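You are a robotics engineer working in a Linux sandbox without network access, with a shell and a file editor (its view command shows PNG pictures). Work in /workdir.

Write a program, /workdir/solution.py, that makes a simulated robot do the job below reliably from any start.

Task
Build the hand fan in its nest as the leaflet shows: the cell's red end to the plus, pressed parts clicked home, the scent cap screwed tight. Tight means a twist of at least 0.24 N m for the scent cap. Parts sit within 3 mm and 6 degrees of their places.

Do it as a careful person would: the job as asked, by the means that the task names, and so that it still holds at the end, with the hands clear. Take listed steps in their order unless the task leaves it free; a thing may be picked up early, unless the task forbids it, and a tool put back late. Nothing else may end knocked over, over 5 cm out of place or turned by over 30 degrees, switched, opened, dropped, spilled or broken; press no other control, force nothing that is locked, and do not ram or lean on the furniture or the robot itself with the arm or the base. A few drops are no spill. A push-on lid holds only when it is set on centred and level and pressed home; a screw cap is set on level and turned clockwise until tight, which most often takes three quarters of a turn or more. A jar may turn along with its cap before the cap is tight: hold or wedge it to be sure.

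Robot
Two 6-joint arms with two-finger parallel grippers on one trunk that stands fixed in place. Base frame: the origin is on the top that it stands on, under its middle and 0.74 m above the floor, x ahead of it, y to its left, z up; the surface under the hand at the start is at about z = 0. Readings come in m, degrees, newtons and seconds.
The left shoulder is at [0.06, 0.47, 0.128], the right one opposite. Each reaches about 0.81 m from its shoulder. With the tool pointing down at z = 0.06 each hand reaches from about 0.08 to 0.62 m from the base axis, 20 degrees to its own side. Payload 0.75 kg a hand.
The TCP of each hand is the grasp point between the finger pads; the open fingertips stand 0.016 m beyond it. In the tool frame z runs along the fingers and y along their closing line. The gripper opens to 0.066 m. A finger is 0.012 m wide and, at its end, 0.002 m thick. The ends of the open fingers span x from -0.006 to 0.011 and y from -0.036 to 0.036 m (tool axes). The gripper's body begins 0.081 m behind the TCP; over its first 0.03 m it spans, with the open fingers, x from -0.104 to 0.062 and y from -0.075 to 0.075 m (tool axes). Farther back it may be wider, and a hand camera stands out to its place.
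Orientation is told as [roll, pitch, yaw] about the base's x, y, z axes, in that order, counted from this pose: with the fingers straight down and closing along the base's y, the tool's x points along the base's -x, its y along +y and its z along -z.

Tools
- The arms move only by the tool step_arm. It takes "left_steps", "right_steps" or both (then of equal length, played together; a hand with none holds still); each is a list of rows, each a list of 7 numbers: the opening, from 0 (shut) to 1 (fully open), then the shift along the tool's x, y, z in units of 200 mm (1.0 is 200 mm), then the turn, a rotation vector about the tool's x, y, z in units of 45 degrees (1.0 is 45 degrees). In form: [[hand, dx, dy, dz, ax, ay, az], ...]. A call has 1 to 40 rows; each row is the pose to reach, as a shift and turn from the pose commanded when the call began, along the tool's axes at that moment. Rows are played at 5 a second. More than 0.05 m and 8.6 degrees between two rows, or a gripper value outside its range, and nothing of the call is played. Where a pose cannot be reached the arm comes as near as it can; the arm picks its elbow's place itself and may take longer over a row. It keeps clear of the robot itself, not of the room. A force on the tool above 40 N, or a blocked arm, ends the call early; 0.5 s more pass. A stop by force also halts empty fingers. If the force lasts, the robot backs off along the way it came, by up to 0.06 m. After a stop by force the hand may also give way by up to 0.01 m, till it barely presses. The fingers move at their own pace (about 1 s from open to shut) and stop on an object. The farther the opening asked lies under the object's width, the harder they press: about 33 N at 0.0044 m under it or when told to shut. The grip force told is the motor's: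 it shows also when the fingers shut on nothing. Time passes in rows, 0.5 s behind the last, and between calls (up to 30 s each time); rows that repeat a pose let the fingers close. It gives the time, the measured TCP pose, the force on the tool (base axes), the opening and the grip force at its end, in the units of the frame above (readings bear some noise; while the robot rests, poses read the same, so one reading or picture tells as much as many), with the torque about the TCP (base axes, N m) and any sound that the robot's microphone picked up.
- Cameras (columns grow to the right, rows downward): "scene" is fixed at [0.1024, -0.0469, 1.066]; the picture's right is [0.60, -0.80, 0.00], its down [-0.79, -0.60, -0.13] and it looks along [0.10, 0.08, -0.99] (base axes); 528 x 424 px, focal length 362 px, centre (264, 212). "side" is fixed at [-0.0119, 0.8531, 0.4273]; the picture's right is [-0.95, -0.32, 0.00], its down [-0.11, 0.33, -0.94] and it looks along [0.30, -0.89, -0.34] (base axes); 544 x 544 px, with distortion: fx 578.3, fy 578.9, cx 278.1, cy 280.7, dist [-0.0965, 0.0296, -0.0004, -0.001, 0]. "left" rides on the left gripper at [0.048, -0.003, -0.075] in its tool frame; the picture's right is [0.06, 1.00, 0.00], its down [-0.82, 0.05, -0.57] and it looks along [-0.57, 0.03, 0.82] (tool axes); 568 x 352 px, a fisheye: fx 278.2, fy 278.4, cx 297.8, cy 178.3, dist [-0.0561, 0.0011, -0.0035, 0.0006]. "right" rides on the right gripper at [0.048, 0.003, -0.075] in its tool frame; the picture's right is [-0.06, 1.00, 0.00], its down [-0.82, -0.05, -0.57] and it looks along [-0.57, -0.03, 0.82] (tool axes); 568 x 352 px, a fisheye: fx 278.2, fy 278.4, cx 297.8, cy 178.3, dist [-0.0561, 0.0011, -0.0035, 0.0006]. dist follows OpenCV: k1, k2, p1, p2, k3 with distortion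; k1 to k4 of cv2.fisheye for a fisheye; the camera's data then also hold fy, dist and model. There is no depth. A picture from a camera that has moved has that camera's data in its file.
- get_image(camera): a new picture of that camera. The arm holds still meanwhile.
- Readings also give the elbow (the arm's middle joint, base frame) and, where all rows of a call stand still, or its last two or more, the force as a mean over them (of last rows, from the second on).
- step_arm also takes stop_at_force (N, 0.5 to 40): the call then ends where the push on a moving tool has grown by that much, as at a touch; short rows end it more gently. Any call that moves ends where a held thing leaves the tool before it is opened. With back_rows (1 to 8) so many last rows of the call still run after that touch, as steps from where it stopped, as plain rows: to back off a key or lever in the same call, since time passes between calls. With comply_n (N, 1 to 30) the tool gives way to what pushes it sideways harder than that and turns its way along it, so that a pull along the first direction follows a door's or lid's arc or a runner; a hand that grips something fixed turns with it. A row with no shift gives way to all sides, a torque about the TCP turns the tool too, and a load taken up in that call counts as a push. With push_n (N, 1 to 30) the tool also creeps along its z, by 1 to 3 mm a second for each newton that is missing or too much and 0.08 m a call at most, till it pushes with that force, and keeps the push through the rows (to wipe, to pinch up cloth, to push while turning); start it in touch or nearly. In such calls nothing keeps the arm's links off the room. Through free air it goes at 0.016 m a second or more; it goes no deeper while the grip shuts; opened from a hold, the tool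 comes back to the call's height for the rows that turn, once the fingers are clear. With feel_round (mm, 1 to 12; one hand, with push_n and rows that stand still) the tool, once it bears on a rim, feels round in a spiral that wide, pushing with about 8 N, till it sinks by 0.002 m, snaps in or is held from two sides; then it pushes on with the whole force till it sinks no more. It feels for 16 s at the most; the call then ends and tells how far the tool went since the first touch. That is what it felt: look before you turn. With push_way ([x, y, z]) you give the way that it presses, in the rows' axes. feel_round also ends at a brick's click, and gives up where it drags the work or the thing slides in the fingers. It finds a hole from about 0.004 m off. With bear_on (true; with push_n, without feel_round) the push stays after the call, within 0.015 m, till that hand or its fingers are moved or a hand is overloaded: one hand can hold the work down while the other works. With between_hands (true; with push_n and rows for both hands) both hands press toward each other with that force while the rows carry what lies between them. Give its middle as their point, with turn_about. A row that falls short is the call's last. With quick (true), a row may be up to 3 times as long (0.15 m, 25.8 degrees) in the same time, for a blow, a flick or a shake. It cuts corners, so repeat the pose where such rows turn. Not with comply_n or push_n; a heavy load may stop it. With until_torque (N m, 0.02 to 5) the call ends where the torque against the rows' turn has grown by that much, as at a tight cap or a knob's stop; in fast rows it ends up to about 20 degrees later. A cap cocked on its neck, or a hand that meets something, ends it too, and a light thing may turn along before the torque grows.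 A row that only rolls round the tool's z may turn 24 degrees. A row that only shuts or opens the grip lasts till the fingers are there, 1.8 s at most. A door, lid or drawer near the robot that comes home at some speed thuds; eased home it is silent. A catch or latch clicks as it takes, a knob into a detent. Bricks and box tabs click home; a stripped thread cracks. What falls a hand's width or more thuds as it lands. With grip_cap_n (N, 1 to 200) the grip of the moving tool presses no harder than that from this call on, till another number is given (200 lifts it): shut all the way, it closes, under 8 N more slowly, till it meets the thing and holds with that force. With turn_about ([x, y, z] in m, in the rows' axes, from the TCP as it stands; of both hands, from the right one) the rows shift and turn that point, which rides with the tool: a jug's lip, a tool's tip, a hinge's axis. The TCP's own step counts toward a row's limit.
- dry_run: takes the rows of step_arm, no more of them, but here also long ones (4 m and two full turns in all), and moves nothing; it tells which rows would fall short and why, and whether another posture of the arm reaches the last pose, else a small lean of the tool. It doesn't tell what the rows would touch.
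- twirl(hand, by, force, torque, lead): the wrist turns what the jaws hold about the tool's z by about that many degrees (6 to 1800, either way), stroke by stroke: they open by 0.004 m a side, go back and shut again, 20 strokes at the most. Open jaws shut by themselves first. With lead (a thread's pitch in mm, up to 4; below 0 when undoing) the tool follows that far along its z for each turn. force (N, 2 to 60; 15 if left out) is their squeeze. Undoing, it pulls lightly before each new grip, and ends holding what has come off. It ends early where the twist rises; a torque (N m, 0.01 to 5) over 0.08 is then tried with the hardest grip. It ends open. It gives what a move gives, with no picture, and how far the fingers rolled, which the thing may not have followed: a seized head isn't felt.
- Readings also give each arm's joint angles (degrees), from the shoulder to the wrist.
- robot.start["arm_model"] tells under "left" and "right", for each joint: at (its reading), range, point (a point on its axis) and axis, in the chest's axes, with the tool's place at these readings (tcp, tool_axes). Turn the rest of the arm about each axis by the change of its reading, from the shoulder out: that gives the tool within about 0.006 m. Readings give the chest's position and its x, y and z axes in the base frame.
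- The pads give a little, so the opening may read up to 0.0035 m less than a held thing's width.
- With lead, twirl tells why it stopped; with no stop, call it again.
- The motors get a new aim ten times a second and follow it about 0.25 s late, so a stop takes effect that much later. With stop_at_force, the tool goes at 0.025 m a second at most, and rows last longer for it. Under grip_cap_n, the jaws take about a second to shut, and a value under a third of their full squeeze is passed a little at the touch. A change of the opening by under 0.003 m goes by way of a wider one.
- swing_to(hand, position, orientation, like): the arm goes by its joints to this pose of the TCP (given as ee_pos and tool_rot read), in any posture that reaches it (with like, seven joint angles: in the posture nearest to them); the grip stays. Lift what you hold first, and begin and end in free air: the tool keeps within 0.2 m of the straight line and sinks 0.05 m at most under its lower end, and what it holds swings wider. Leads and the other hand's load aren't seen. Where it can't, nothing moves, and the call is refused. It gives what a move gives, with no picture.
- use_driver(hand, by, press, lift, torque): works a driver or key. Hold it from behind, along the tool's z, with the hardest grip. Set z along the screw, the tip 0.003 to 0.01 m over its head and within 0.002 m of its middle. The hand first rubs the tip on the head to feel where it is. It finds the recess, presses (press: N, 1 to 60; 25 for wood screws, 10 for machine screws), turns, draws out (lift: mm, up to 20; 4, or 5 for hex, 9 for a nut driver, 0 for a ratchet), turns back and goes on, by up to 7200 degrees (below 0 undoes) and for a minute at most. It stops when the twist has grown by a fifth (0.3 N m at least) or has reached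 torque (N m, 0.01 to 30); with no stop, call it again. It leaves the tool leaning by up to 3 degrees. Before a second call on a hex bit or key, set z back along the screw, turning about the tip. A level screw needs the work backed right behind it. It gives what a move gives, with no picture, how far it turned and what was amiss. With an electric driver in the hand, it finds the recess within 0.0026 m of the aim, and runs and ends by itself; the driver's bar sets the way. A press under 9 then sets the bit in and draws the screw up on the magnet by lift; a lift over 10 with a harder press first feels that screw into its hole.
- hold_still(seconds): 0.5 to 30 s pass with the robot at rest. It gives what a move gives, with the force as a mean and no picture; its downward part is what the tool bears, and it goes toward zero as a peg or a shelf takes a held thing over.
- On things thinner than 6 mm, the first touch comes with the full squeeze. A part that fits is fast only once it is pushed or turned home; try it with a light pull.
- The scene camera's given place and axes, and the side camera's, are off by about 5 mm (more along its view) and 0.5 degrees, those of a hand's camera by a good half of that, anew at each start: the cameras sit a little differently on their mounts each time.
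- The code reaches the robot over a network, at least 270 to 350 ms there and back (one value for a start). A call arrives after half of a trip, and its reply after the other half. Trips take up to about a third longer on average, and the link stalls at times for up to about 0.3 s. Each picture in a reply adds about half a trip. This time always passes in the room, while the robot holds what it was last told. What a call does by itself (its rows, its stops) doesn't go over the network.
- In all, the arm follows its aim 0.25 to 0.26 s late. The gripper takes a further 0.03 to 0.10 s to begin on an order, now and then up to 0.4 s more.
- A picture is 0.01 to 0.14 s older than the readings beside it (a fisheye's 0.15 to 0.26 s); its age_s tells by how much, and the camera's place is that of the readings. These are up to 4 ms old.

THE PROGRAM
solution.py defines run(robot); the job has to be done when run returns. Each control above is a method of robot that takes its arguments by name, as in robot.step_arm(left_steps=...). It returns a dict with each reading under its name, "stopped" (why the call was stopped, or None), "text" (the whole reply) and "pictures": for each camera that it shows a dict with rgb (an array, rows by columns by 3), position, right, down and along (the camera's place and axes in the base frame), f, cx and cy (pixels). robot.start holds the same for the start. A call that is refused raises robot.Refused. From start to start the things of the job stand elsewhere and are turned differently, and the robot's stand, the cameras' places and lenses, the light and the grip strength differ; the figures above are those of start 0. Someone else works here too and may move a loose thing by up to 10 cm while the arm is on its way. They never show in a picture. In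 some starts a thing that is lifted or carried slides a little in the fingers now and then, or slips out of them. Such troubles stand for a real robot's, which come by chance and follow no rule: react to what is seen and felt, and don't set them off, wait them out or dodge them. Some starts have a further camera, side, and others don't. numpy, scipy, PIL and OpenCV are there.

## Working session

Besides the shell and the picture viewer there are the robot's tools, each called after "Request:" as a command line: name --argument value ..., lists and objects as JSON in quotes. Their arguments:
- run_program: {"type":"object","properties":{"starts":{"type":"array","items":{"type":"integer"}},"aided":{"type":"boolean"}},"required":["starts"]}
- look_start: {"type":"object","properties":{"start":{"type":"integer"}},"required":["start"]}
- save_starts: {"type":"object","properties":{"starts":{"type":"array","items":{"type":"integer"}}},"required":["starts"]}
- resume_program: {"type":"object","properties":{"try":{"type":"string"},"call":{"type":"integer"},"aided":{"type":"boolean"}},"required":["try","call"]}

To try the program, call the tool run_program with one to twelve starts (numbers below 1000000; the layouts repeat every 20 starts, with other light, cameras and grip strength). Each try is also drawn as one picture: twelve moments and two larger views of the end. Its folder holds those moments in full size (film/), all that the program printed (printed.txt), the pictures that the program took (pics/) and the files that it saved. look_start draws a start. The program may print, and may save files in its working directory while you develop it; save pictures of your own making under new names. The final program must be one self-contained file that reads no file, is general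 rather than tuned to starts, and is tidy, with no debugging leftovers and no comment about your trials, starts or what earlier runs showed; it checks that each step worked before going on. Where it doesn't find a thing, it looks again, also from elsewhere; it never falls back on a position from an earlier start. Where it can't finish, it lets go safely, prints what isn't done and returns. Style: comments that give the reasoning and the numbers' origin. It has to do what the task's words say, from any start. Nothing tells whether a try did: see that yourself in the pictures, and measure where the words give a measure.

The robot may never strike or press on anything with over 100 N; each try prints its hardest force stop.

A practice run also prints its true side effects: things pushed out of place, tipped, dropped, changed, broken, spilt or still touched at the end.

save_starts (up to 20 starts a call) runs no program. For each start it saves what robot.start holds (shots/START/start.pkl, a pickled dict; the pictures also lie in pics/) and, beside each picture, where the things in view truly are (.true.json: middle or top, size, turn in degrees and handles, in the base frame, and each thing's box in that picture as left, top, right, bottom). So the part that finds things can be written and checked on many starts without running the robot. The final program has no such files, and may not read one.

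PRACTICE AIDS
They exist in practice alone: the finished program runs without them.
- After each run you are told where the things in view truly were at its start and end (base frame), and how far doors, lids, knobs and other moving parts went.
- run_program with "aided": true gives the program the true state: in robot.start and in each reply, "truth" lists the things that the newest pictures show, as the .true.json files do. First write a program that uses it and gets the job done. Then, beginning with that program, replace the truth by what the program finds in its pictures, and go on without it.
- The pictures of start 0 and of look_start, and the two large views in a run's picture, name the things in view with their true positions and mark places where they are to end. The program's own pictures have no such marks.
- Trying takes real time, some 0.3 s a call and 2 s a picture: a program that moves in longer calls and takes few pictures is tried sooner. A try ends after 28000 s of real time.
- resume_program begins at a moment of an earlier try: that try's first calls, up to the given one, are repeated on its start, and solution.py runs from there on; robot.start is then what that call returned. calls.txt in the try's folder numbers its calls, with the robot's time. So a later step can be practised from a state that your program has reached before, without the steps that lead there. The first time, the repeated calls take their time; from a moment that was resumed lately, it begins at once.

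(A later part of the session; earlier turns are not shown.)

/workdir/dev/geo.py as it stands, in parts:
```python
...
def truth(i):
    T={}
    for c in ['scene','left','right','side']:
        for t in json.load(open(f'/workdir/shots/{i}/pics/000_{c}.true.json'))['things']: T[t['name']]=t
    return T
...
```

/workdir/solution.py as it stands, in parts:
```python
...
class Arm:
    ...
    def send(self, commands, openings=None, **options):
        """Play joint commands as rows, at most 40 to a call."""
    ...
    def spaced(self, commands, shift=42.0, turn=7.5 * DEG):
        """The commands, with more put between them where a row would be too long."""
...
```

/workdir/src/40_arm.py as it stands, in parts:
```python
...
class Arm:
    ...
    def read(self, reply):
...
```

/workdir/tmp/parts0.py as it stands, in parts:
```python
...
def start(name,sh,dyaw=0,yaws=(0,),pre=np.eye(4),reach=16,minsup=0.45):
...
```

```bash
cd /workdir; cat src/40_arm.py src/50_hand.py; cat dev/lib.py; cat dev/exp.py
```

```text
# --------------------------------------------------------------------------------------
# The arm. All motion is planned in joint angles, where sag and friction are simple.
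# --------------------------------------------------------------------------------------

FULL_OPENING = 66.0
FINGERTIP = np.array([3.8, 0.0, 16.0])  # middle of the two fingertips in the tool frame
# N mm of torque for each radian between a joint and its command, from pressing on the table.
JOINT_STIFFNESS = np.array([200e3, 200e3, 185e3, 60e3, 68e3, 17e3])


class Interrupted(Exception):
    """A move ended early, or the arm is not where it was sent."""


class Chain:
    """Forward and inverse kinematics from the robot's own arm model."""

    JOINTS = [0, 1, 3, 4, 5, 6]  # the third of the seven listed joints is a dummy

    def __init__(self, model, chest):
        self.home = np.radians(model["at"])[self.JOINTS]
        self.limits = np.radians(model["range"])[self.JOINTS]
        self.points = apply(chest, 1000 * np.array(model["point"])[self.JOINTS])
        self.axes = unit(np.array(model["axis"])[self.JOINTS]) @ chest[:3, :3].T
        self.tool = chest @ pose(nearest_rotation(np.transpose(model["tool_axes"])),
                                 1000 * np.array(model["tcp"]))
        self.shoulder = self.points[1]

    def frames(self, q):
        """The tool's pose, and each joint's axis and a point on it."""
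        rotation, shift = np.eye(3), np.zeros(3)
        axes, points = np.empty((6, 3)), np.empty((6, 3))
        for k in range(6):
            axes[k], points[k] = rotation @ self.axes[k], rotation @ self.points[k] + shift
            rotation = rotation @ rotation_of(self.axes[k] * (q[k] - self.home[k]))
            shift = points[k] - rotation @ self.points[k]
        return pose(rotation, shift) @ self.tool, axes, points

    def forward(self, q):
        return self.frames(q)[0]

    def jacobian(self, q):
        tool, axes, points = self.frames(q)
        return tool, np.vstack([np.cross(axes, tool[:3, 3] - points).T, axes.T])

    def solve(self, goal, q):
        """The joint angles for `goal` that are reached from q; None if there are none."""
        q = np.array(q, float)
        scale = np.array([1, 1, 1, 200, 200, 200])
        for _ in range(25):
            tool, jacobian = self.jacobian(q)
            error = scale * np.r_[goal[:3, 3] - tool[:3, 3],
                                  vector_of(goal[:3, :3] @ tool[:3, :3].T)]
            if np.abs(error).max() < 0.005:
                return q
            jacobian = jacobian * scale[:, None]
            step = np.linalg.solve(jacobian.T @ jacobian + 4 * np.eye(6), jacobian.T @ error)
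            q += step * min(1.0, 0.5 / np.abs(step).max())
            q[2] = max(q[2], 2 * DEG)  # the elbow bends one way only
        return None


class Arm:
    """`q` are the joint angles as the motors read them; the links stand at q + `zero_error`."""

    def __init__(self, robot, side):
        self.robot, self.side = robot, side
        self.sign = 1 if side == "left" else -1
        start = robot.start
        chest = pose(nearest_rotation(np.transpose(start["chest axes"])),
                     1000 * np.array(start["chest position"]))
        self.chain = Chain(start["arm_model"][side], chest)
        self.zero_error = np.zeros(6)
        self.mount = None          # the camera's pose in the tool frame
        self.opening = FULL_OPENING
        self.learnt = np.zeros(6)  # what the sag model lacks, learnt from the last moves
        self.sounds = []
        self.read(start)
        self.command, self.in_step = self.q.copy(), False

    # ---- state

    def read(self, reply):
        side = self.side
        rotation = Rotation.from_euler("xyz", reply[side + "_tool_rot"], degrees=True).as_matrix()
        reading = pose(rotation @ DOWN, 1000 * np.array(reply[side + "_ee_pos"]))
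        # The pose is read more finely (0.1 mm) than the joints (0.1 degrees), so it sets q.
        rough = np.radians(reply[side + "_joint angles"])[Chain.JOINTS]
        fine = self.chain.solve(reading, rough)
        self.q = rough if fine is None else fine
        self.force = np.array(reply.get(side + "_mean force", reply[side + "_force"]))
        self.torque = np.array(reply[side + "_torque"])
        self.width = 1000 * reply[side + "_width"]
        self.squeeze = reply[side + "_grasp_force"]
        self.reply = reply

    def tool(self, q=None):
        return self.chain.forward((self.q if q is None else q) + self.zero_error)

    def near(self, goal, q=None):
        """Joint angles for a pose, in the posture of q."""
        found = self.chain.solve(goal, (self.q if q is None else q) + self.zero_error)
        if found is None:
            raise Interrupted("a pose is out of reach")
        return found - self.zero_error

    def posture(self, goal):
        """Joint angles for a pose with the elbow up and the wrist down; None if out of range."""
        wrist = goal[:3, 3] - 200 * goal[:3, 2] - self.chain.shoulder  # 200 mm behind the TCP
        if np.linalg.norm(wrist) > 600:
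            return None
        home, q = self.chain.tool, self.chain.home.copy()
        reach = home[:3, 3] - self.chain.shoulder
        swing = wrapped(np.arctan2(wrist[1], wrist[0]) - np.arctan2(reach[1], reach[0]))
        q[0] += swing * np.sign(self.chain.axes[0, 2])
        roll = yaw_of(goal @ pose(DOWN)) - yaw_of(home @ pose(DOWN)) - swing
        q[5] = wrapped(q[5] + roll * np.sign(self.chain.axes[5, 2]))
        q = self.chain.solve(goal, q)
        if q is None:
            return None
        q[5] = wrapped(q[5])
        inside = (q > self.chain.limits[:, 0] + 8 * DEG) & (q < self.chain.limits[:, 1] - 8 * DEG)
        return q - self.zero_error if inside.all() and q[4] > 12 * DEG else None

    # ---- sag and friction

    def lead(self, q, way):
        """How far the command must lie beyond q for joints that come from the side `way`."""
        tool, _, points = self.chain.frames(q)
        out = np.linalg.norm((tool[:3, 3] - points[1])[:2])
        # Measured in free air: the shoulder's sag and friction grow with the reach.
        sag = np.array([0, -0.0029 * (out - 90), -0.5, 0, 0, 0])
        friction = np.array([0.3, 0.15 - 0.49 * sag[1], 0.36, 0.25, 0.15, 0.3])
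        return (sag + friction * way) * DEG + self.learnt

    def send(self, commands, openings=None, **options):
        """Play joint commands as rows, at most 40 to a call."""
        openings = [self.opening] * len(commands) if openings is None else openings
        for first in range(0, len(commands), 40):
            back, rows = inverse(self.chain.forward(self.command)), []
            for command, opening in list(zip(commands, openings))[first:first + 40]:
                twist = to_twist(back @ self.chain.forward(command))
                rows.append([float(np.clip(opening / FULL_OPENING, 0, 1)),
                             *(twist[:3] / 200).tolist(), *(twist[3:] / (45 * DEG)).tolist()])
            reply = self.robot.step_arm(**{self.side + "_steps": rows}, **options)
            self.read(reply)
            self.command, self.opening = np.array(command), opening
            self.sounds += [line for line in reply["text"].splitlines() if "sound" in line]
            if reply["stopped"]:
                self.command, self.in_step = self.q.copy(), False
                raise Interrupted(reply["stopped"])

    def follow(self, path, **options):
        """Go through joint angles, each joint's command leading it by its sag and friction."""
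        anchor, command, way, commands = self.q.copy(), self.command.copy(), np.zeros(6), []
        for q in path:
            moves = np.abs(q - anchor) > 0.04 * DEG
            way[moves], anchor[moves] = np.sign(q - anchor)[moves], q[moves]
            command = np.where(moves, q + self.lead(q, way), command)
            commands.append(command)
        before = self.q
        self.send(self.spaced(commands), **options)
        miss = path[-1] - self.q
        if np.abs(miss).max() > 2.5 * DEG:
            self.in_step = False
            raise Interrupted("the arm did not get where it was sent")
        self.learnt += 0.3 * miss * (np.abs(self.q - before) > 0.3 * DEG)

    def spaced(self, commands, shift=42.0, turn=7.5 * DEG):
        """The commands, with more put between them where a row would be too long."""
        rows, last = [], self.command
        for command in commands:
            count = 1
            while True:
                steps = np.linspace(last, command, count + 1)
                poses = [self.chain.forward(step) for step in steps]
                twists = np.array([to_twist(inverse(a) @ b) for a, b in zip(poses, poses[1:])])
                excess = max(np.linalg.norm(twists[:, :3], axis=1).max() / shift,
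                             np.linalg.norm(twists[:, 3:], axis=1).max() / turn)
                if excess <= 1:
                    break
                count = max(count + 1, int(count * excess))
            rows += list(steps[1:])
            last = command
        return rows

    # ---- moves

    def swing(self, q):
        """Go by the robot's own joint move, after which the commanded pose is known again."""
        command = q + self.lead(q, np.sign(q - self.q))
        goal = self.chain.forward(command)
        angles = Rotation.from_matrix(goal[:3, :3] @ DOWN).as_euler("xyz", degrees=True)
        self.read(self.robot.swing_to(
            hand=self.side, position=(goal[:3, 3] / 1000).tolist(), orientation=angles.tolist(),
            like=np.degrees(np.insert(command, 2, 0)).tolist()))
        self.command, self.in_step = command, not self.reply["stopped"]
        if not self.in_step:
            self.command = self.q.copy()
            raise Interrupted(self.reply["stopped"])

    def straight(self, goal, step=12.0):
        """Joint angles along the straight line from the tool to `goal`."""
        start = self.tool()
        shift, turn = goal[:3, 3] - start[:3, 3], vector_of(goal[:3, :3] @ start[:3, :3].T)
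        count = int(max(np.linalg.norm(shift) / step, np.linalg.norm(turn) / (6 * DEG))) + 1
        path = [self.q]
        for part in np.arange(1, count + 1) / count:
            path.append(self.near(pose(rotation_of(turn * part) @ start[:3, :3],
                                       start[:3, 3] + shift * part), path[-1]))
        return path[1:]

    def slide(self, goal, step=12.0):
        self.follow(self.straight(goal, step))

    def miss(self, goal, point=FINGERTIP):
        return apply(goal, point) - apply(self.tool(), point)

    def settle(self, goal, across, up, point=FINGERTIP, tries=6):
        """Creep up on a pose: each move ends about 0.5 mm off, but the reading tells where."""
        for _ in range(tries):
            miss = self.miss(goal, point)
            turn = np.linalg.norm(vector_of(goal[:3, :3] @ self.tool()[:3, :3].T))
            if np.hypot(miss[0], miss[1]) < across and abs(miss[2]) < up and turn < 0.8 * DEG:
                return True
            self.slide(goal)
        return False

    def pushing(self, goal, force):
        """The command that holds the tool at `goal` and bears straight down with `force` N."""
        q = self.near(goal)
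        jacobian = self.chain.jacobian(q)[1]
        sink = np.linalg.solve(jacobian, [0, 0, -1, 0, 0, 0])
        # Joints that take no part in sinking keep their command, and so their place.
        works = np.abs(sink) > 0.015 * DEG
        lead = np.where(works, self.lead(q, np.sign(sink)), self.command - self.q)
        return q + lead - force * jacobian[2] / JOINT_STIFFNESS

    def jaws(self, opening, **options):
        self.send([self.command] * 2, [opening] * 2, **options)

    def rest(self):
        """Let the arm come to rest: a hand camera's picture is up to 0.26 s old."""
        self.send([self.command])


# --------------------------------------------------------------------------------------
# The hand: how it looks to its own camera, and the room it takes up.
# --------------------------------------------------------------------------------------

# One finger of the shut gripper in the tool frame, from its outline in the hand cameras.
TIP_NEAR, TIP_FAR, ROOT_FAR = (8.7, -0.15, 16), (-1.1, -0.15, 16), (-21.6, 5.55, -40)
TIP_BACK, MIDDLE_BACK = (8.7, 1.85, 16), (14.85, 15.3, -15)
FINGER_OUTLINE = [TIP_NEAR, TIP_FAR, ROOT_FAR, (-32, 8, -66), (-30, 50, -75), (20, 90, -75),
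                  (28, 34, -52), (27, 29, -47), (19, 24, -36), TIP_BACK, TIP_NEAR]


def both_fingers(points, width):
    points = np.asarray(points, float) + (0, width / 2, 0)
    return points, points * (1, -1, 1)


def finger_shape(width):
    shape = Shape()
    for a, b in ((TIP_NEAR, TIP_FAR), (TIP_FAR, ROOT_FAR), (TIP_BACK, MIDDLE_BACK)):
        for points in both_fingers(np.linspace(a, b, 21)[1:-1], width):
            shape.curve(points)
    return shape


def mask_fingers(view, mount, width):
    outline = np.vstack([np.linspace(a, b, 8) for a, b in zip(FINGER_OUTLINE, FINGER_OUTLINE[1:])])
    mask = np.zeros_like(view.usable)
    for points in both_fingers(outline, width):
        pixels = view.lens.project(apply(inverse(mount), points))
        cv2.fillPoly(mask, [np.round(pixels).astype(np.int32)], 1)
    view.usable[cv2.dilate(mask, np.ones((7, 7), np.uint8)) > 0] = 0


def hand_points(width):
    """Points on the surface of the fingers, and of the gripper's body with its camera."""
    sections = ((16, -2.0, 9.5, 0, 2.2), (-15, -13, 15, 3, 15.3), (-45, -24, 27, 6, 29))
    corners = np.array([[(x, y, z) for x in (x0, (x0 + x1) / 2, x1) for y in (y0, y1)]
                        for z, x0, x1, y0, y1 in sections])
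    finger = np.vstack([np.linspace(corners[0], corners[1], 9),
                        np.linspace(corners[1], corners[2], 4)[1:]]).reshape(-1, 3)
    body = [(x, y, z) for x in (-104, -50, 0, 62) for y in (-75, -37, 0, 37, 75)
            for z in (-81, -111)]
    camera = [(x, y, -62) for x in (35, 66) for y in (-22, 22)]
    return np.vstack(both_fingers(finger, width)), np.array(body + camera, float)


def take_picture(arm):
    arm.rest()
    picture = arm.robot.get_image(camera=arm.side)["pictures"][arm.side]
    if arm.mount is None:  # the picture's data tell the mount as it was drawn up
        axes = np.transpose([picture["right"], picture["down"], picture["along"]])
        arm.mount = inverse(arm.chain.forward(arm.q)) @ pose(
            nearest_rotation(axes), 1000 * np.array(picture["position"]))
    view = View(picture, arm.tool() @ arm.mount)
    rows, columns = np.indices(view.usable.shape)
    middle = np.array(view.usable.shape) / 2
    view.usable[np.hypot(rows - middle[0], columns - middle[1]) > 262] = 0  # the lens's rim
    return view


def look(arm):
    view = take_picture(arm)
    mask_fingers(view, arm.mount, arm.width)
    return view


def calibrate_camera(arm):
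    """The camera sits a few mm off its mount; the fingers' outlines tell how."""
    place = None
    for opening in (12.0, 38.0, FULL_OPENING):
        arm.jaws(opening)
        view, fingers = take_picture(arm), finger_shape(arm.width)
        if place is None:
            place = inverse(arm.mount)
            carry = adjoint(arm.mount)
            covariance = carry @ spread(3, 3, 0.25, 0.25) @ carry.T
            starts = [found for z in (-6, -3, 0, 3, 6)
                      for found in view.search(fingers, place @ level(z=z), 8, keep=1)]
        fit = max((view.refine(fingers, start, place, covariance, reaches=(4, 3, 2, 2))
                   for start in starts), key=lambda f: f.support)
        place, covariance, starts = fit.place, fit.covariance, [fit.place]
    arm.mount = inverse(place)
    return fit.support

import os;os.environ["OMP_NUM_THREADS"]=os.environ["OPENBLAS_NUM_THREADS"]="1"
import sys,pickle,json,glob,os,time
sys.path.insert(0,'/workdir/dev')
import edge as old, geo as oldgeo
for f in sorted(glob.glob('/workdir/src/[1-3]*.py')): exec(compile(open(f).read(),f,'exec'))
np.set_printoptions(suppress=True,linewidth=170,precision=2)
def mm(T): T=T.copy();T[:3,3]*=1000;return T
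def overlay(v,items,box=None,s=3,gam=0.75):
    pts=[]
    for (sh,pl,*scr),col in zip(items,[(0,0,255),(0,255,255),(255,255,0),(255,0,255)]*3):
        e=v.visible_edges(sh,pl,*scr);pts.append((v.trace(e,pl)[0],col))
    if box is None:
        u=pts[0][0] if len(pts[0][0]) else np.array([[284,176.]]);c=(u.max(0)+u.min(0))/2;h=int((u.max(0)-u.min(0)).max()/2+12)
    else: c,h=box
    s=s/(2*h);M=np.array([[s,0,-s*(c[0]-h)],[0,s,-s*(c[1]-h)]]);n=int(round(2*h*s))
    o=cv2.warpAffine((255*(v.rgb[...,::-1]/255.)**gam).astype(np.uint8),M,(n,n),flags=cv2.INTER_CUBIC)
    for uv,col in pts:
        for p in uv@M[:,:2].T+M[:,2]: cv2.circle(o,tuple(np.round(p*8).astype(int).tolist()),9,col,-1,cv2.LINE_AA,3)
    return o
def sheet(ims,C,out='/workdir/tmp/a.png'):
    h=max(i.shape[0] for i in ims);w=max(i.shape[1] for i in ims)
    ims=[cv2.copyMakeBorder(i,0,h-i.shape[0],0,w-i.shape[1],0) for i in ims]
    while len(ims)%C: ims.append(ims[0]*0)
    cv2.imwrite(out,np.vstack([np.hstack(ims[i:i+C]) for i in range(0,len(ims),C)]))
def ba(build,params,obs,sig=1.0,reaches=(4,3,3,2,2,2),fixed=()):
    """obs: list of dict(view,place,prior,cov[,screens]); fits params and places"""
    names=[n for n in params if n not in fixed];p=dict(params);p0=dict(params)
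    for reach in reaches:
        sh=build(**p);var=[build(**{**p,n:p[n]+1e-3}) for n in names]
        H=np.eye(len(names))/sig**2;g=-np.array([p[n]-p0[n] for n in names])/sig**2;errs=[]
        for o in obs:
            v=o['view'];f=v.refine(sh,o['place'],o['prior'],o['cov'],o.get('screens',()),(reach,reach));o['place']=pl=f.place;o['fit']=f
            eye=inverse(pl)[:3,3];E=sh.edges_from(eye);vis=v.visible_edges(sh,pl,o.get('screens',()))
            if len(vis)<8: continue
            keys={r.tobytes() for r in vis};ok=np.array([r.tobytes() in keys for r in E]);E=E[ok]
            px,n=v.trace(E,pl);off,h=v.steps(px,n,E[:,6],reach);P=apply(pl,E[:,:3])
            sl=np.stack([((v.lens.project(P+.01*a)-px)*n).sum(1)/.01 for a in pl[:3,:3].T],1);J=np.c_[sl,np.cross(E[:,:3],sl)]
            K=[]
            for s2 in var:
                E2=s2.edges_from(eye)
                K.append(((E2[ok,:3]-E[:,:3])*sl).sum(1)/1e-3 if len(E2)==len(ok) else np.zeros(len(E)))
            K=np.array(K).T;sc=max(.4,reach/5);w=np.clip((h-2.5)/9.5,0,1)/(1+(off/sc)**2)/(2*sc)**2
            S=np.linalg.inv(o['cov']);A=J.T@(J*w[:,None])+S;B=J.T@(K*w[:,None]);ga=J.T@(w*off)-S@to_twist(inverse(o['prior'])@pl)
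            H+=K.T@(K*w[:,None])-B.T@np.linalg.solve(A,B);g+=K.T@(w*off)-B.T@np.linalg.solve(A,ga);errs.append(np.abs(off[h>4]))
        d=np.linalg.solve(H,g)
        for n,x in zip(names,d): p[n]+=x
    sd=np.sqrt(np.diag(np.linalg.inv(H)))
    print('med',np.median(np.concatenate(errs)).round(3),'support',np.array([o['fit'].support for o in obs]))
    print(', '.join(f'{n}={p[n]:.2f}' for n in p));print('sd>0.15:',{n:round(s,2) for n,s in zip(names,sd) if s>.15})
    return p
def old_views(run):
    L=pickle.load(open(f'/workdir/runs/{run}/log.pkl','rb'))
    if isinstance(L,tuple): L=L[0]
    MT={}
    for h in('left','right'):
        c=[l for l in L if l['hand']==h and l['name']=='fingers'] or [l for l in L if l['hand']==h and l['name'] in('short cell','power key','scent pad')]
        MT[h]=old.fit_mount([(l['pic'],l['read'][h+'_width']) for l in c],h)
    out=[]
    for l in L:
        h=l['hand'];T=oldgeo.tool_pose(l['read'],h);v=View(l['pic'],mm(T@MT[h]));v.name=l['name'];v.hand=h;v.tool=mm(T);v.mount=mm(MT[h]);v.l=l
        v.usable[old.finger_mask(oldgeo.Lens(l['pic']),MT[h],l['read'][h+'_width'],v.rgb.shape)]=0;out.append(v)
    return out
def sweep(vp,sh,x0,x1,y0,y1,z,s=8,grid=10,gam=.8):
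    X,Y=np.meshgrid(np.arange(x0,x1,1/s),np.arange(y1,y0,-1/s));P=np.stack([X,Y,X*0+z],-1).reshape(-1,3);acc=0;W=1e-9
    for v,pl in vp:
        C=apply(pl,P);w=v.shows(C)*1.
        if sh is not None: w*=~sh.hides(P,inverse(pl)[:3,3])
        w*=(100/np.linalg.norm(C,axis=1))**3
        acc=acc+sample(v.rgb.astype(np.float32),v.lens.project(C),cv2.INTER_CUBIC)*w[:,None];W=W+w[:,None]
    o=(255*np.clip((acc/W).reshape(X.shape+(3,))[...,::-1]/255,0,1)**gam).astype(np.uint8).copy()
    for x in range(int(np.ceil(x0/grid))*grid,int(x1),grid):
        cv2.putText(o,str(x),(int((x-x0)*s)-8,10),0,.35,(0,255,255),1)
        for y in range(int(np.ceil(y0/grid))*grid,int(y1),grid): cv2.circle(o,(int((x-x0)*s),int((y1-y)*s)),1,(0,255,255),-1)
    cv2.putText(o,f'z={z}',(2,o.shape[0]-5),0,.5,(0,0,255),1)
    return o
def run(robot):
    import pickle
    np.set_printoptions(suppress=True,linewidth=170,precision=2)
    L,R=Arm(robot,'left'),Arm(robot,'right');log={}
    L.swing(L.posture(pose(pointing(0,0),[260,420,220])))
    a=R;q0=a.posture(pose(pointing(40*DEG,5*DEG),[330,-30,110]));a.swing(q0)
    s=np.array([1,1,1,1,-1,1])*DEG
    def rec(k): log.setdefault(k,[]).append((a.command.copy(),a.q.copy()))
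    for i in range(8):
        a.send([q0-2*s]*3+[q0]);rec('same')
    for d in np.arange(0,1.2,0.04):
        a.send([q0-2*s]*3+[q0+d*s]);rec('runup')
    a.send([q0-2*s]*3)
    for d in np.arange(-.5,1.5,0.05):
        a.send([q0+d*s]);rec('creep')
    for amp in (0.3,0.6):
      for d in np.arange(0,1.2,0.08):
        a.send([q0+d*s+k*amp*np.array([1,2,1.5,1,1,1])*s for k in (2,2,-1.6,-1.6,1.2,1.2,-.9,-.9,.6,.6,-.3,-.3,0)]);rec('ring%s'%amp)
    for j in range(6):
        a.send([q0-2*s]*3+[q0]);rec('one%d'%j)
        for d in np.arange(.1,1.25,0.1):
            a.send([q0+d*s*(np.arange(6)==j)]);rec('one%d'%j)
    pickle.dump((q0,log),open('log.pkl','wb'))
```

View /workdir/start0/pics/000_scene.png

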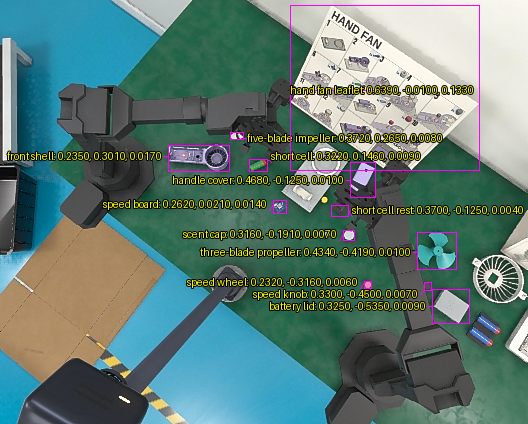

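```bash
cd /workdir; cat dev/geo.py | head -80; cat tmp/mont.py; ls shots shots/0 shots/0/pics; python3 -c "
import pickle
s=pickle.load(open('shots/0/start.pkl','rb'));print([k for k in s]);print(s['text'][:1500])
"; cat shots/0/pics/*scene*.true.json | head -c 5000
```

```text
import numpy as np, cv2, json, pickle
from scipy.spatial.transform import Rotation as Rot
DOWN=np.diag([-1.,1.,-1.])
def pose(R=np.eye(3),p=(0,0,0)):
    T=np.eye(4);T[:3,:3]=R;T[:3,3]=p;return T
def inv(T):
    return pose(T[:3,:3].T,-T[:3,:3].T@T[:3,3])
def rotv(v): return cv2.Rodrigues(np.asarray(v,float))[0]
def vrot(R): return Rot.from_matrix(R).as_rotvec()
def twist(x): return pose(rotv(x[3:6]),x[:3])
def untwist(T): return np.r_[T[:3,3],vrot(T[:3,:3])]
def apply(T,P): return np.asarray(P)@T[:3,:3].T+T[:3,3]
def flat(x,y,yaw,z=0): return pose(rotv([0,0,yaw]),[x,y,z])
def tool_pose(r,h):
    return pose(Rot.from_euler('xyz',r[h+'_tool_rot'],degrees=True).as_matrix()@DOWN,r[h+'_ee_pos'])
class Lens:
    def __init__(s,p):
        s.f=np.array([p['f'],p.get('fy',p['f'])]);s.c=np.array([p['cx'],p['cy']])
        s.fish=p.get('model')=='fisheye'
        s.k=np.array(p.get('dist',np.zeros(5)),float)
    def project(s,P):
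        P=np.asarray(P,float);x,y,z=P[...,0],P[...,1],P[...,2];k=s.k
        if s.fish:
            r=np.hypot(x,y)+1e-12;t=np.arctan2(r,z);t2=t*t
            g=t*(1+t2*(k[0]+t2*(k[1]+t2*(k[2]+t2*k[3]))))/r
            return np.stack([x*g,y*g],-1)*s.f+s.c
        z=np.maximum(z,1e-3);x=x/z;y=y/z;r2=np.minimum(x*x+y*y,1.5)
        g=1+r2*(k[0]+r2*(k[1]+r2*k[4]))
        return np.stack([x*g+2*k[2]*x*y+k[3]*(r2+2*x*x),y*g+k[2]*(r2+2*y*y)+2*k[3]*x*y],-1)*s.f+s.c
    def ray(s,uv):
        d=(np.asarray(uv,float)-s.c)/s.f;k=s.k
        if s.fish:
            td=np.linalg.norm(d,axis=-1)+1e-12;t=td.copy()
            for _ in range(8):
                t2=t*t;t=td/(1+t2*(k[0]+t2*(k[1]+t2*(k[2]+t2*k[3]))))
            return np.concatenate([d*(np.sin(t)/td)[...,None],np.cos(t)[...,None]],-1)
        x=d.copy();one=np.ones(d.shape[:-1]+(1,))
        for _ in range(8): x=x+d-(s.project(np.concatenate([x,one],-1))-s.c)/s.f
        v=np.concatenate([x,one],-1);return v/np.linalg.norm(v,axis=-1,keepdims=True)
def cam_pose(p):
    R=np.array([p['right'],p['down'],p['along']],float).T
    u,_,vt=np.linalg.svd(R);return pose(u@vt,p['position'])
def ortho(rgb,lens,T,x0,x1,y0,y1,z,res):
    # up = +x, left = +y
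    X,Y=np.meshgrid(np.arange(x1,x0,-res),np.arange(y1,y0,-res),indexing='ij')
    uv=lens.project(apply(inv(T),np.stack([X,Y,X*0+z],-1))).astype(np.float32)
    return cv2.remap(np.ascontiguousarray(rgb),uv[...,0],uv[...,1],cv2.INTER_CUBIC)
def hit(lens,T,uv,z):
    d=lens.ray(uv)@T[:3,:3].T
    return T[:3,3]+d*((z-T[2,3])/d[...,2])[...,None]
def truth(i):
    T={}
    for c in ['scene','left','right','side']:
        for t in json.load(open(f'/workdir/shots/{i}/pics/000_{c}.true.json'))['things']: T[t['name']]=t
    return T
class Chain:
    J=[0,1,3,4,5,6]
    def __init__(s,m,chest):
        s.q0=np.radians(np.array(m['at'])[s.J]);s.lim=np.radians(np.array(m['range'])[s.J])
        s.pt=np.array(m['point'])[s.J]+chest;s.ax=np.array(m['axis'])[s.J];s.ax/=np.linalg.norm(s.ax,axis=1,keepdims=True)
        u,_,vt=np.linalg.svd(np.array(m['tool_axes']).T);s.T0=pose(u@vt,np.array(m['tcp'])+chest)
    def fk(s,q,jac=False):
        T=np.eye(4);ax=[];pt=[]
        for a,p,d in zip(s.ax,s.pt,q-s.q0):
            ax.append(T[:3,:3]@a);pt.append(apply(T,p))
            R=rotv(a*d);T=T@pose(R,p-R@p)
        T=T@s.T0
        if not jac: return T
        ax=np.array(ax);pt=np.array(pt)
        return T,np.vstack([np.cross(ax,T[:3,3]-pt).T,ax.T]),ax,pt
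    def ik(s,G,q):
        q=np.array(q,float)
        for _ in range(30):
            T,J,_,_=s.fk(q,True);e=np.r_[G[:3,3]-T[:3,3],vrot(G[:3,:3]@T[:3,:3].T)]
            if np.abs(e).max()<1e-7: break
            d=np.linalg.solve(J.T@J+1e-8*np.eye(6),J.T@e);q+=d*min(1,0.3/np.abs(d).max())
        return q
import cv2,numpy as np,sys,glob
# usage: mont.py out cols scale flip files...
out,cols,sc,flip=sys.argv[1],int(sys.argv[2]),float(sys.argv[3]),int(sys.argv[4])
ims=[]
for f in sys.argv[5:]:
    im=cv2.imread(f)
    if flip: im=np.ascontiguousarray(im[::-1,::-1])
    im=cv2.resize(im,None,fx=sc,fy=sc,interpolation=cv2.INTER_CUBIC if sc>1 else cv2.INTER_AREA)
    cv2.putText(im,f.split('/')[-1][:-4],(3,14),0,0.5,(0,255,255),1)
    ims.append(im)
h=max(i.shape[0] for i in ims);w=max(i.shape[1] for i in ims)
ims=[cv2.copyMakeBorder(i,0,h-i.shape[0],0,w-i.shape[1],0) for i in ims]
while len(ims)%cols: ims.append(np.zeros_like(ims[0]))
cv2.imwrite(out,np.vstack([np.hstack(ims[i:i+cols]) for i in range(0,len(ims),cols)]))
shots:
0
1
10
11
12
13
14
15
16
17
18
19
2
3
4
5
6
7
8
9

shots/0:
pics
start.pkl

shots/0/pics:
000_left.json
000_left.png
000_left.true.json
000_right.json
000_right.png
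000_right.true.json
000_scene.json
000_scene.png
000_scene.true.json
000_side.json
000_side.png
000_side.true.json
['stopped', 'text', 'time', 'left_ee_pos', 'left_tool_rot', 'left_force', 'left_torque', 'left_width', 'left_grasp_force', 'left_joint angles', 'left_elbow', 'right_ee_pos', 'right_tool_rot', 'right_force', 'right_torque', 'right_width', 'right_grasp_force', 'right_joint angles', 'right_elbow', 'chest position', 'chest axes', 'pictures', 'arm_model']
time: 0.0
left_ee_pos: [0.3228, 0.1432, 0.2188]
left_tool_rot: [0.9, 0.8, -0.4]
left_force: [0.5, -0.3, 0.3]
left_torque: [0.0, -0.02, -0.02]
left_width: 0.0663
left_grasp_force: 0.1
left_joint angles: [51.2, 12.7, 0.0, 75.3, 0.1, 93.3, 50.8]
left_elbow: [0.1363, 0.3743, 0.4078]
right_ee_pos: [0.3202, -0.1458, 0.2186]
right_tool_rot: [-0.9, 0.8, 0.4]
right_force: [0.3, 0.1, -0.3]
right_torque: [-0.03, 0.0, 0.0]
right_width: 0.0661
right_grasp_force: 0.0
right_joint angles: [51.2, 11.9, 0.0, 76.3, 0.1, 93.0, 50.7]
right_elbow: [0.1334, -0.3738, 0.4061]
chest position: [-0.0001, 0.0, 0.128]
chest axes: [[1.0, 0.0, 0.0], [0.0, 1.0, 0.0], [0.0, 0.0, 1.0]]
{"time_s": 0.0, "things": [{"name": "front shell", "centre": [0.235, 0.301, 0.017], "size": [0.07, 0.175, 0.034], "yaw": -147.0, "tilt": 0, "foot_top_z": [0.0, 0.034], "box": [168, 145, 229, 171]}, {"name": "power key", "centre": [0.28, -0.139, 0.006], "size": [0.015, 0.015, 0.013], "yaw": 158.0, "tilt": 0, "foot_top_z": [0.0, 0.013]}, {"name": "speed board", "centre": [0.262, 0.021, 0.014], "size": [0.03, 0.028, 0.027], "yaw": 163.0, "tilt": 0, "foot_top_z": [0.0, 0.027], "box": [273, 200, 286, 213]}, {"name": "scent pad", "centre": [0.358, -0.074, 0.005], "size": [0.017, 0.017, 0.01], "yaw": -142.0, "tilt": 0, "foot_top_z": [0.0, 0.01]}, {"name": "motor", "centre":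 [0.423, 0.172, 0.014], "size": [0.024, 0.024, 0.027], "yaw": -49.0, "tilt": 0, "foot_top_z": [0.0, 0.027]}, {"name": "five-blade impeller", "centre": [0.372, 0.265, 0.008], "size": [0.057, 0.057, 0.016], "yaw": 64.0, "tilt": 0, "foot_top_z": [0.0, 0.016], "box": [230, 132, 243, 139]}, {"name": "short cell", "centre": [0.322, 0.146, 0.009], "size": [0.018, 0.05, 0.018], "yaw": -118.0, "tilt": 0, "foot_top_z": [0.0, 0.018], "box": [249, 159, 267, 171]}, {"name": "handle cover", "centre": [0.468, -0.125, 0.01], "size": [0.042, 0.102, 0.019], "yaw": -81.0, "tilt": 0, "foot_top_z": [0.0, 0.019], "box": [350, 162, 375, 197]}, {"name": "speed wheel", "centre": [0.232, -0.316, 0.006], "size": [0.018, 0.018, 0.011], "yaw": -128.0, "tilt": 0, "foot_top_z": [0.0, 0.011], "box": [364, 281, 371, 288]}, {"name": "back grille", "centre": [0.473, -0.227, 0.015], "size": [0.07, 0.07, 0.029], "yaw": -76.0, "tilt": 0, "foot_top_z": [0.0, 0.029]}, {"name": "scent cap", "centre": [0.316, -0.191, 0.007], "size": [0.03, 0.03, 0.013], "yaw": 106.0, "tilt": 0, "foot_top_z": [0.0, 0.013], "box": [343, 230, 354, 240]}, {"name": "short cell rest", "centre": [0.37, -0.125, 0.004], "size": [0.042, 0.04, 0.008], "yaw": 0.0, "tilt": 0, "foot_top_z": [0.0, 0.008], "box": [331, 205, 348, 216]}, {"name": "three-blade propeller", "centre": [0.434, -0.419, 0.01], "size": [0.109, 0.104, 0.02], "yaw": -70.0, "tilt": 0, "foot_top_z": [0.0, 0.02], "box": [417, 232, 456, 269]}, {"name": "hand fan leaflet", "centre": [0.639, -0.01, 0.133], "size": [0.42, 0.193, 0.265], "yaw": -90.0, "tilt": 0, "foot_top_z": [0.0, 0.265], "box": [290, 5, 479, 170]}, {"name": "speed knob", "centre": [0.33, -0.45, 0.007], "size": [0.022, 0.022, 0.014], "yaw": -90.0, "tilt": 0, "foot_top_z": [0.0, 0.014], "box": [424, 282, 431, 290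]}, {"name": "battery lid", "centre": [0.325, -0.535, 0.009], "size": [0.08, 0.059, 0.019], "yaw": -88.0, "tilt": 0, "foot_top_z": [0.0, 0.019], "box": [432, 289, 469, 323]}]}
```

```bash
cd /workdir; cat > tmp/lay.py <<'E'
exec(open('dev/lib.py').read())
names=['front shell','motor','five-blade impeller','power key','speed board','short cell','handle cover','speed wheel','back grille','scent pad','scent cap','short cell rest','hand fan leaflet']
print('   ',' '.join(f'{n[-9:]:>14}' for n in names))
alln=set()
for i in range(20):
    T=oldgeo.truth(i);alln|=set(T)
    print(f'{i:2d}:',' '.join((f"{T[n]['centre'][0]*1000:4.0f},{T[n]['centre'][1]*1000:4.0f},{(T[n]['yaw']+90+180)%360-180:4.0f}" if n in T else ' '*14) for n in names))
print(alln)
for i in range(20):
    T=oldgeo.truth(i)
    print(i,{n:(round(t['centre'][0]*1000),round(t['centre'][1]*1000)) for n,t in T.items() if n not in names}, [ (n,t['tilt']) for n,t in T.items() if t['tilt']])
E
python3 tmp/lay.py; cat runs/008_start9/calls.txt | head -20; ls runs/008_start9
```

```text
         ont shell          motor       impeller      power key      eed board      hort cell      dle cover      eed wheel      ck grille      scent pad      scent cap      cell rest      n leaflet
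 0:  235, 301, -57  423, 172,  41  372, 265, 154  280,-139,-112  262,  21,-107  322, 146, -28  468,-125,   9  232,-316, -38  473,-227,  14  358, -74, -52  316,-191,-164  370,-125,  90  639, -10,   0
 1:  172,  59, 125  177, 337, -54  362, 217, -75  331, 295,-157  557, 312,-108  380, 146, 170  399,-168,-115  286,-292, -92  511,-237, -98  387, -26, 166  231,-169,  91  320, -75,  90  560,  47,  -2
 2:  226, 117, 176  349, 354, 106  277, 242, -25  419, 239, 108  551, 345,-138  206,-127, -42  266,-226,  12  358, -31, 100  389,-215, 113  255,-170, -99  453, -67, -95  277, -77,  77  589,  43,   1
 3:  368,  62,-171  219, 115, -87  341, 178, 169  414, 271, -73  529, 278,-102  254,-354,   6  237,-180, 134  340,-288,  -2  508,-332, 122  346,-342, -82  462,-146, 146  370,-175,  90  634, -49,  -1
 4:  395,  95,  15  479,-137,   4  468, 277,  47  260, 136,-104  587, 236,-114  242,-105, 101  485,-230, 120  238,-347, -13  371,-313, -39  292,-167, 120  558,-374, 142  370,-175,  90  639, -60,   0
 5:  381, 114, -12  402, 207, -51  309, 230,  90  467,  21, -14  306, 357,-170  386,-230, 125  416,-136, -16  174, -69,-100  263,-225,  -4  259,-302, 139  164,-235,-161  320,-125,  90  591,  -3,   0
 6:  255, 176,   3  434, 285,  69  362, 351, 162  268,   6,  84  100, 146,  -5  342,-148,  67  419, -16, 176  277,-191,-108  199, -48,  -5  380, -77, -35  283, -99, 133  320, -25,  90  589, 105,   1
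 7:  376, 115,  26  531, 288, 118  299, 288, 130  462, 382,  67  262, 364,-103  546,-219, 103  224,-126,-175  456,-154, 107  422, -70, -24  294,-200, 125  370,-161, -88  320, -75,  90  589,  40,   0
 8:  229,  51,  24  354,  87,   6  229, 184,-173  314, 157, 145  380, 188,   4  422,  40, -47  275,-331, 139  229,-155,  37  518,-376,-150  249,-238,  57  154,-105, -74  320,-175,  90  589, -60,   0
 9:  147, 288, -69  331, 216,  60  189,  45, -58  172, 159,-107  425, 206, 122  240,-129, 164  330,-175,  -3  132, -57,-159  312,-291, 177  128,-226, 154  169,-358, -20  220,-175,  90  489, -60,   0
10:  171,  16,  77  348, 208, -97  497, 367, 156  160, 330,-113  243, 241,  57  328,-139,  60  415, -50,  -5  177,-275, -91  427,-167,  23  562,-242, -45  426,-262, -44  320, -75,  90  589,  40,   0
11:  272,  38,   4  409, 240,-171  126, 213,-158  299, 216,-139   92, 101, -63   77, -95,-138  326,-184,   8   87,  25,-140  262,-332,  20  349,-367,  22  117,-259,-119  220,-175,  90  489, -60,   0
12:  268,  56,  41  228, 197,-156  372, 246,  22  323,-169,   6  136, 215,-123  280,-129,   9  324,-248, 177  245,-273, -94  351,-332, -12  200,-140, -68  230,-324,-106  270,-175,  90  544, -46,   0
13:  340, 445,  -9  192, 221,-172  421, 149,-146  433, -28,  50  344, 295,-159  248,  15, -41  461,-115, -21  272,-120,  72  285,-311, 132  211, -83, -32  398,-266,  17  370, -75,  90  639,  40,   0
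14:  444, 392,-167  294, 113, 174  306, 233,  82  266, -28, 129  189, 206,-109  232,-238, 144  441,-217,-119  352,-156, -87  184, -64, 147  249,-148,  29  177,-149, 109  320, -75,  90  583,  77,   0
15:  320,  95,  54  111, -44,  26  108, 143, 115  270, 212,   5  334, 229,-102  182,-168,-108  200,-324,-143  409,-250,  69  370,-168, -55  350,-328,-133  326,-269, -61  270,-175,  90  542, -40,  -1
16:  331,  41,  69  459,  48, -56  494, 251, -25  304,-230,-158  454, 165,-105  268,-347, 112  465,-220,  91  345,-326,-156  476,-393, -92  467,-311,  68  210,-143, -68  370,-225,  90  633, -99,   1
17:  308,  52,  -3  460, 172, 119  318, 227,-173  261, 153,  39  178,  93,  47  298,-247, -33  417,-156,  11  199, -83,  99   88,-189,  97  263,-377,-145  221,-249,  60  320,-175,  90  589, -60,   0
18:  293,  -6,   5  305,  87,-179  136,  13,   9  409, -55,  14  376,  72,-163  137,-122,-180  437,-408, 179  181,-218,  -4  319,-366,  84  110,-331,  64  209,-447, 160  270,-225,  90  536,-143,  -1
19:  227, 171,  30   80, 186,-176  486, 358, 178  384, 361, -10  245, 371, -10  146,-258,  43  370, -22,  29  213,-138, 172  123,  14,-113  218, -11,-140  123,-134,  88  270, -25,  90  542,  91,   0
{'hand fan leaflet', 'short cell rest', 'motor', 'front shell', 'three-blade propeller', 'speed knob', 'five-blade impeller', 'handle cover', 'short cell', 'back grille', 'speed board', 'battery lid', 'power key', 'scent pad', 'scent cap', 'speed wheel'}
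0 {'three-blade propeller': (434, -419), 'speed knob': (330, -450), 'battery lid': (325, -535)} []
1 {'three-blade propeller': (384, -369), 'speed knob': (280, -400)} []
2 {'three-blade propeller': (384, -369), 'speed knob': (280, -400)} [('short cell', 5)]
3 {'three-blade propeller': (434, -469), 'speed knob': (330, -500), 'battery lid': (325, -585)} []
4 {'speed knob': (330, -500), 'three-blade propeller': (434, -469)} []
5 {'three-blade propeller': (384, -419)} []
6 {'three-blade propeller': (384, -319), 'speed knob': (280, -350), 'battery lid': (275, -435)} []
7 {'three-blade propeller': (384, -369), 'speed knob': (280, -400)} []
8 {'three-blade propeller': (384, -469), 'speed knob': (280, -500)} []
9 {'three-blade propeller': (284, -469)} []
10 {'three-blade propeller': (384, -369), 'speed knob': (280, -400), 'battery lid': (275, -485)} []
11 {'three-blade propeller': (284, -469)} []
12 {'three-blade propeller': (334, -469), 'speed knob': (230, -500), 'battery lid': (225, -585)} []
13 {'three-blade propeller': (434, -369), 'speed knob': (330, -400)} []
14 {'three-blade propeller': (384, -369), 'speed knob': (280, -400), 'battery lid': (275, -485)} []
15 {'three-blade propeller': (334, -469), 'speed knob': (230, -500), 'battery lid': (225, -585)} []
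16 {'three-blade propeller': (434, -519), 'speed knob': (330, -550)} []
17 {'three-blade propeller': (384, -469), 'speed knob': (280, -500), 'battery lid': (275, -585)} []
18 {'three-blade propeller': (334, -519), 'speed knob': (230, -550)} []
19 {'three-blade propeller': (334, -319), 'speed knob': (230, -350)} []
1 1.8 s swing_to
2 4.1 s swing_to
3 6.0 s step_arm
4 7.1 s step_arm
5 7.4 s get_image
6 10.8 s step_arm
7 11.9 s step_arm
8 12.2 s get_image
9 14.0 s step_arm
10 15.1 s step_arm
11 15.4 s get_image
12 15.9 s dry_run
13 18.1 s step_arm
14 20.2 s step_arm
15 22.1 s step_arm
16 23.2 s step_arm
17 24.2 s step_arm
18 25.2 s step_arm
19 26.3 s step_arm
20 27.3 s step_arm
calls.txt
film
film.png
log.pkl
pics
printed.txt
solution.py
```

```bash
cd /workdir; sed -i 's/a\.send(\[q0-2\*s\]\*3+\[q0\])/a.send(a.spaced([q0-2*s]*3+[q0]))/g; s/a\.send(\[q0-2\*s\]\*3+\[q0+d\*s\])/a.send(a.spaced([q0-2*s]*3+[q0+d*s]))/; s/a\.send(\[q0-2\*s\]\*3)/a.send(a.spaced([q0-2*s]*3))/' dev/exp.py
python3 - <<'E'
s=open('/workdir/dev/exp.py').read()
s=s.replace("a.send([q0+d*s+k*amp*np.array([1,2,1.5,1,1,1])*s for k in (2,2,-1.6,-1.6,1.2,1.2,-.9,-.9,.6,.6,-.3,-.3,0)])","a.send(a.spaced([q0+d*s+k*amp*np.array([1,2,1.5,1,1,1])*s for k in (2,2,-1.6,-1.6,1.2,1.2,-.9,-.9,.6,.6,-.3,-.3,0)]))")
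s=s.replace("[330,-30,110]","[330,-30,150]")
open('/workdir/dev/exp.py','w').write(s)
E
cat src/[1-5]*.py dev/exp.py > solution.py; tail -22 solution.py
```

```text
    import pickle
    np.set_printoptions(suppress=True,linewidth=170,precision=2)
    L,R=Arm(robot,'left'),Arm(robot,'right');log={}
    L.swing(L.posture(pose(pointing(0,0),[260,420,220])))
    a=R;q0=a.posture(pose(pointing(40*DEG,5*DEG),[330,-30,150]));a.swing(q0)
    s=np.array([1,1,1,1,-1,1])*DEG
    def rec(k): log.setdefault(k,[]).append((a.command.copy(),a.q.copy()))
    for i in range(8):
        a.send(a.spaced([q0-2*s]*3+[q0]));rec('same')
    for d in np.arange(0,1.2,0.04):
        a.send(a.spaced([q0-2*s]*3+[q0+d*s]));rec('runup')
    a.send(a.spaced([q0-2*s]*3))
    for d in np.arange(-.5,1.5,0.05):
        a.send([q0+d*s]);rec('creep')
    for amp in (0.3,0.6):
      for d in np.arange(0,1.2,0.08):
        a.send(a.spaced([q0+d*s+k*amp*np.array([1,2,1.5,1,1,1])*s for k in (2,2,-1.6,-1.6,1.2,1.2,-.9,-.9,.6,.6,-.3,-.3,0)]));rec('ring%s'%amp)
    for j in range(6):
        a.send(a.spaced([q0-2*s]*3+[q0]));rec('one%d'%j)
        for d in np.arange(.1,1.25,0.1):
            a.send([q0+d*s*(np.arange(6)==j)]);rec('one%d'%j)
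    pickle.dump((q0,log),open('log.pkl','wb'))
```

Request:
run_program --starts '[4]' --aided true

```text
start 4: the program ran to its end; ended at 317 s after 189 calls; force stops 0; side effects: none; picture: runs/010_start4/film.png
truly, at the start (base frame, m): front shell middle [0.395, 0.095, 0.017], turned -75.0 degrees; power key middle [0.26, 0.136, 0.006], turned 166.0 degrees; speed board middle [0.587, 0.236, 0.014], turned 156.0 degrees; scent pad middle [0.292, -0.167, 0.005], turned 30.0 degrees; motor middle [0.479, -0.137, 0.014], turned -86.0 degrees; five-blade impeller middle [0.468, 0.277, 0.008], turned -43.0 degrees; short cell middle [0.242, -0.105, 0.009], turned 11.0 degrees; handle cover middle [0.485, -0.23, 0.01], turned 30.0 degrees; speed wheel middle [0.238, -0.347, 0.006], turned -103.0 degrees; back grille middle [0.371, -0.313, 0.015], turned -129.0 degrees; scent cap middle [0.558, -0.374, 0.007], turned 52.0 degrees; short cell rest middle [0.37, -0.175, 0.004], turned 0.0 degrees; hand fan leaflet middle [0.639, -0.06, 0.133], turned -90.0 degrees; speed knob middle [0.33, -0.5, 0.007], turned -90.0 degrees; three-blade propeller middle [0.434, -0.469, 0.01], turned -70.0 degrees
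truly, at the end (base frame, m): front shell middle [0.395, 0.095, 0.017], turned -75.0 degrees; power key middle [0.26, 0.136, 0.006], turned 166.0 degrees; speed board middle [0.587, 0.236, 0.014], turned 156.0 degrees; scent pad middle [0.292, -0.167, 0.005], turned 30.0 degrees; motor middle [0.479, -0.137, 0.014], turned -86.0 degrees; five-blade impeller middle [0.468, 0.277, 0.008], turned -43.0 degrees; short cell middle [0.242, -0.105, 0.009], turned 11.0 degrees; handle cover middle [0.485, -0.23, 0.01], turned 30.0 degrees; speed wheel middle [0.238, -0.347, 0.006], turned -103.0 degrees; back grille middle [0.371, -0.313, 0.015], turned -129.0 degrees; scent cap middle [0.558, -0.374, 0.007], turned 52.0 degrees; short cell rest middle [0.37, -0.175, 0.004], turned 0.0 degrees; hand fan leaflet middle [0.639, -0.06, 0.133], turned -90.0 degrees
```

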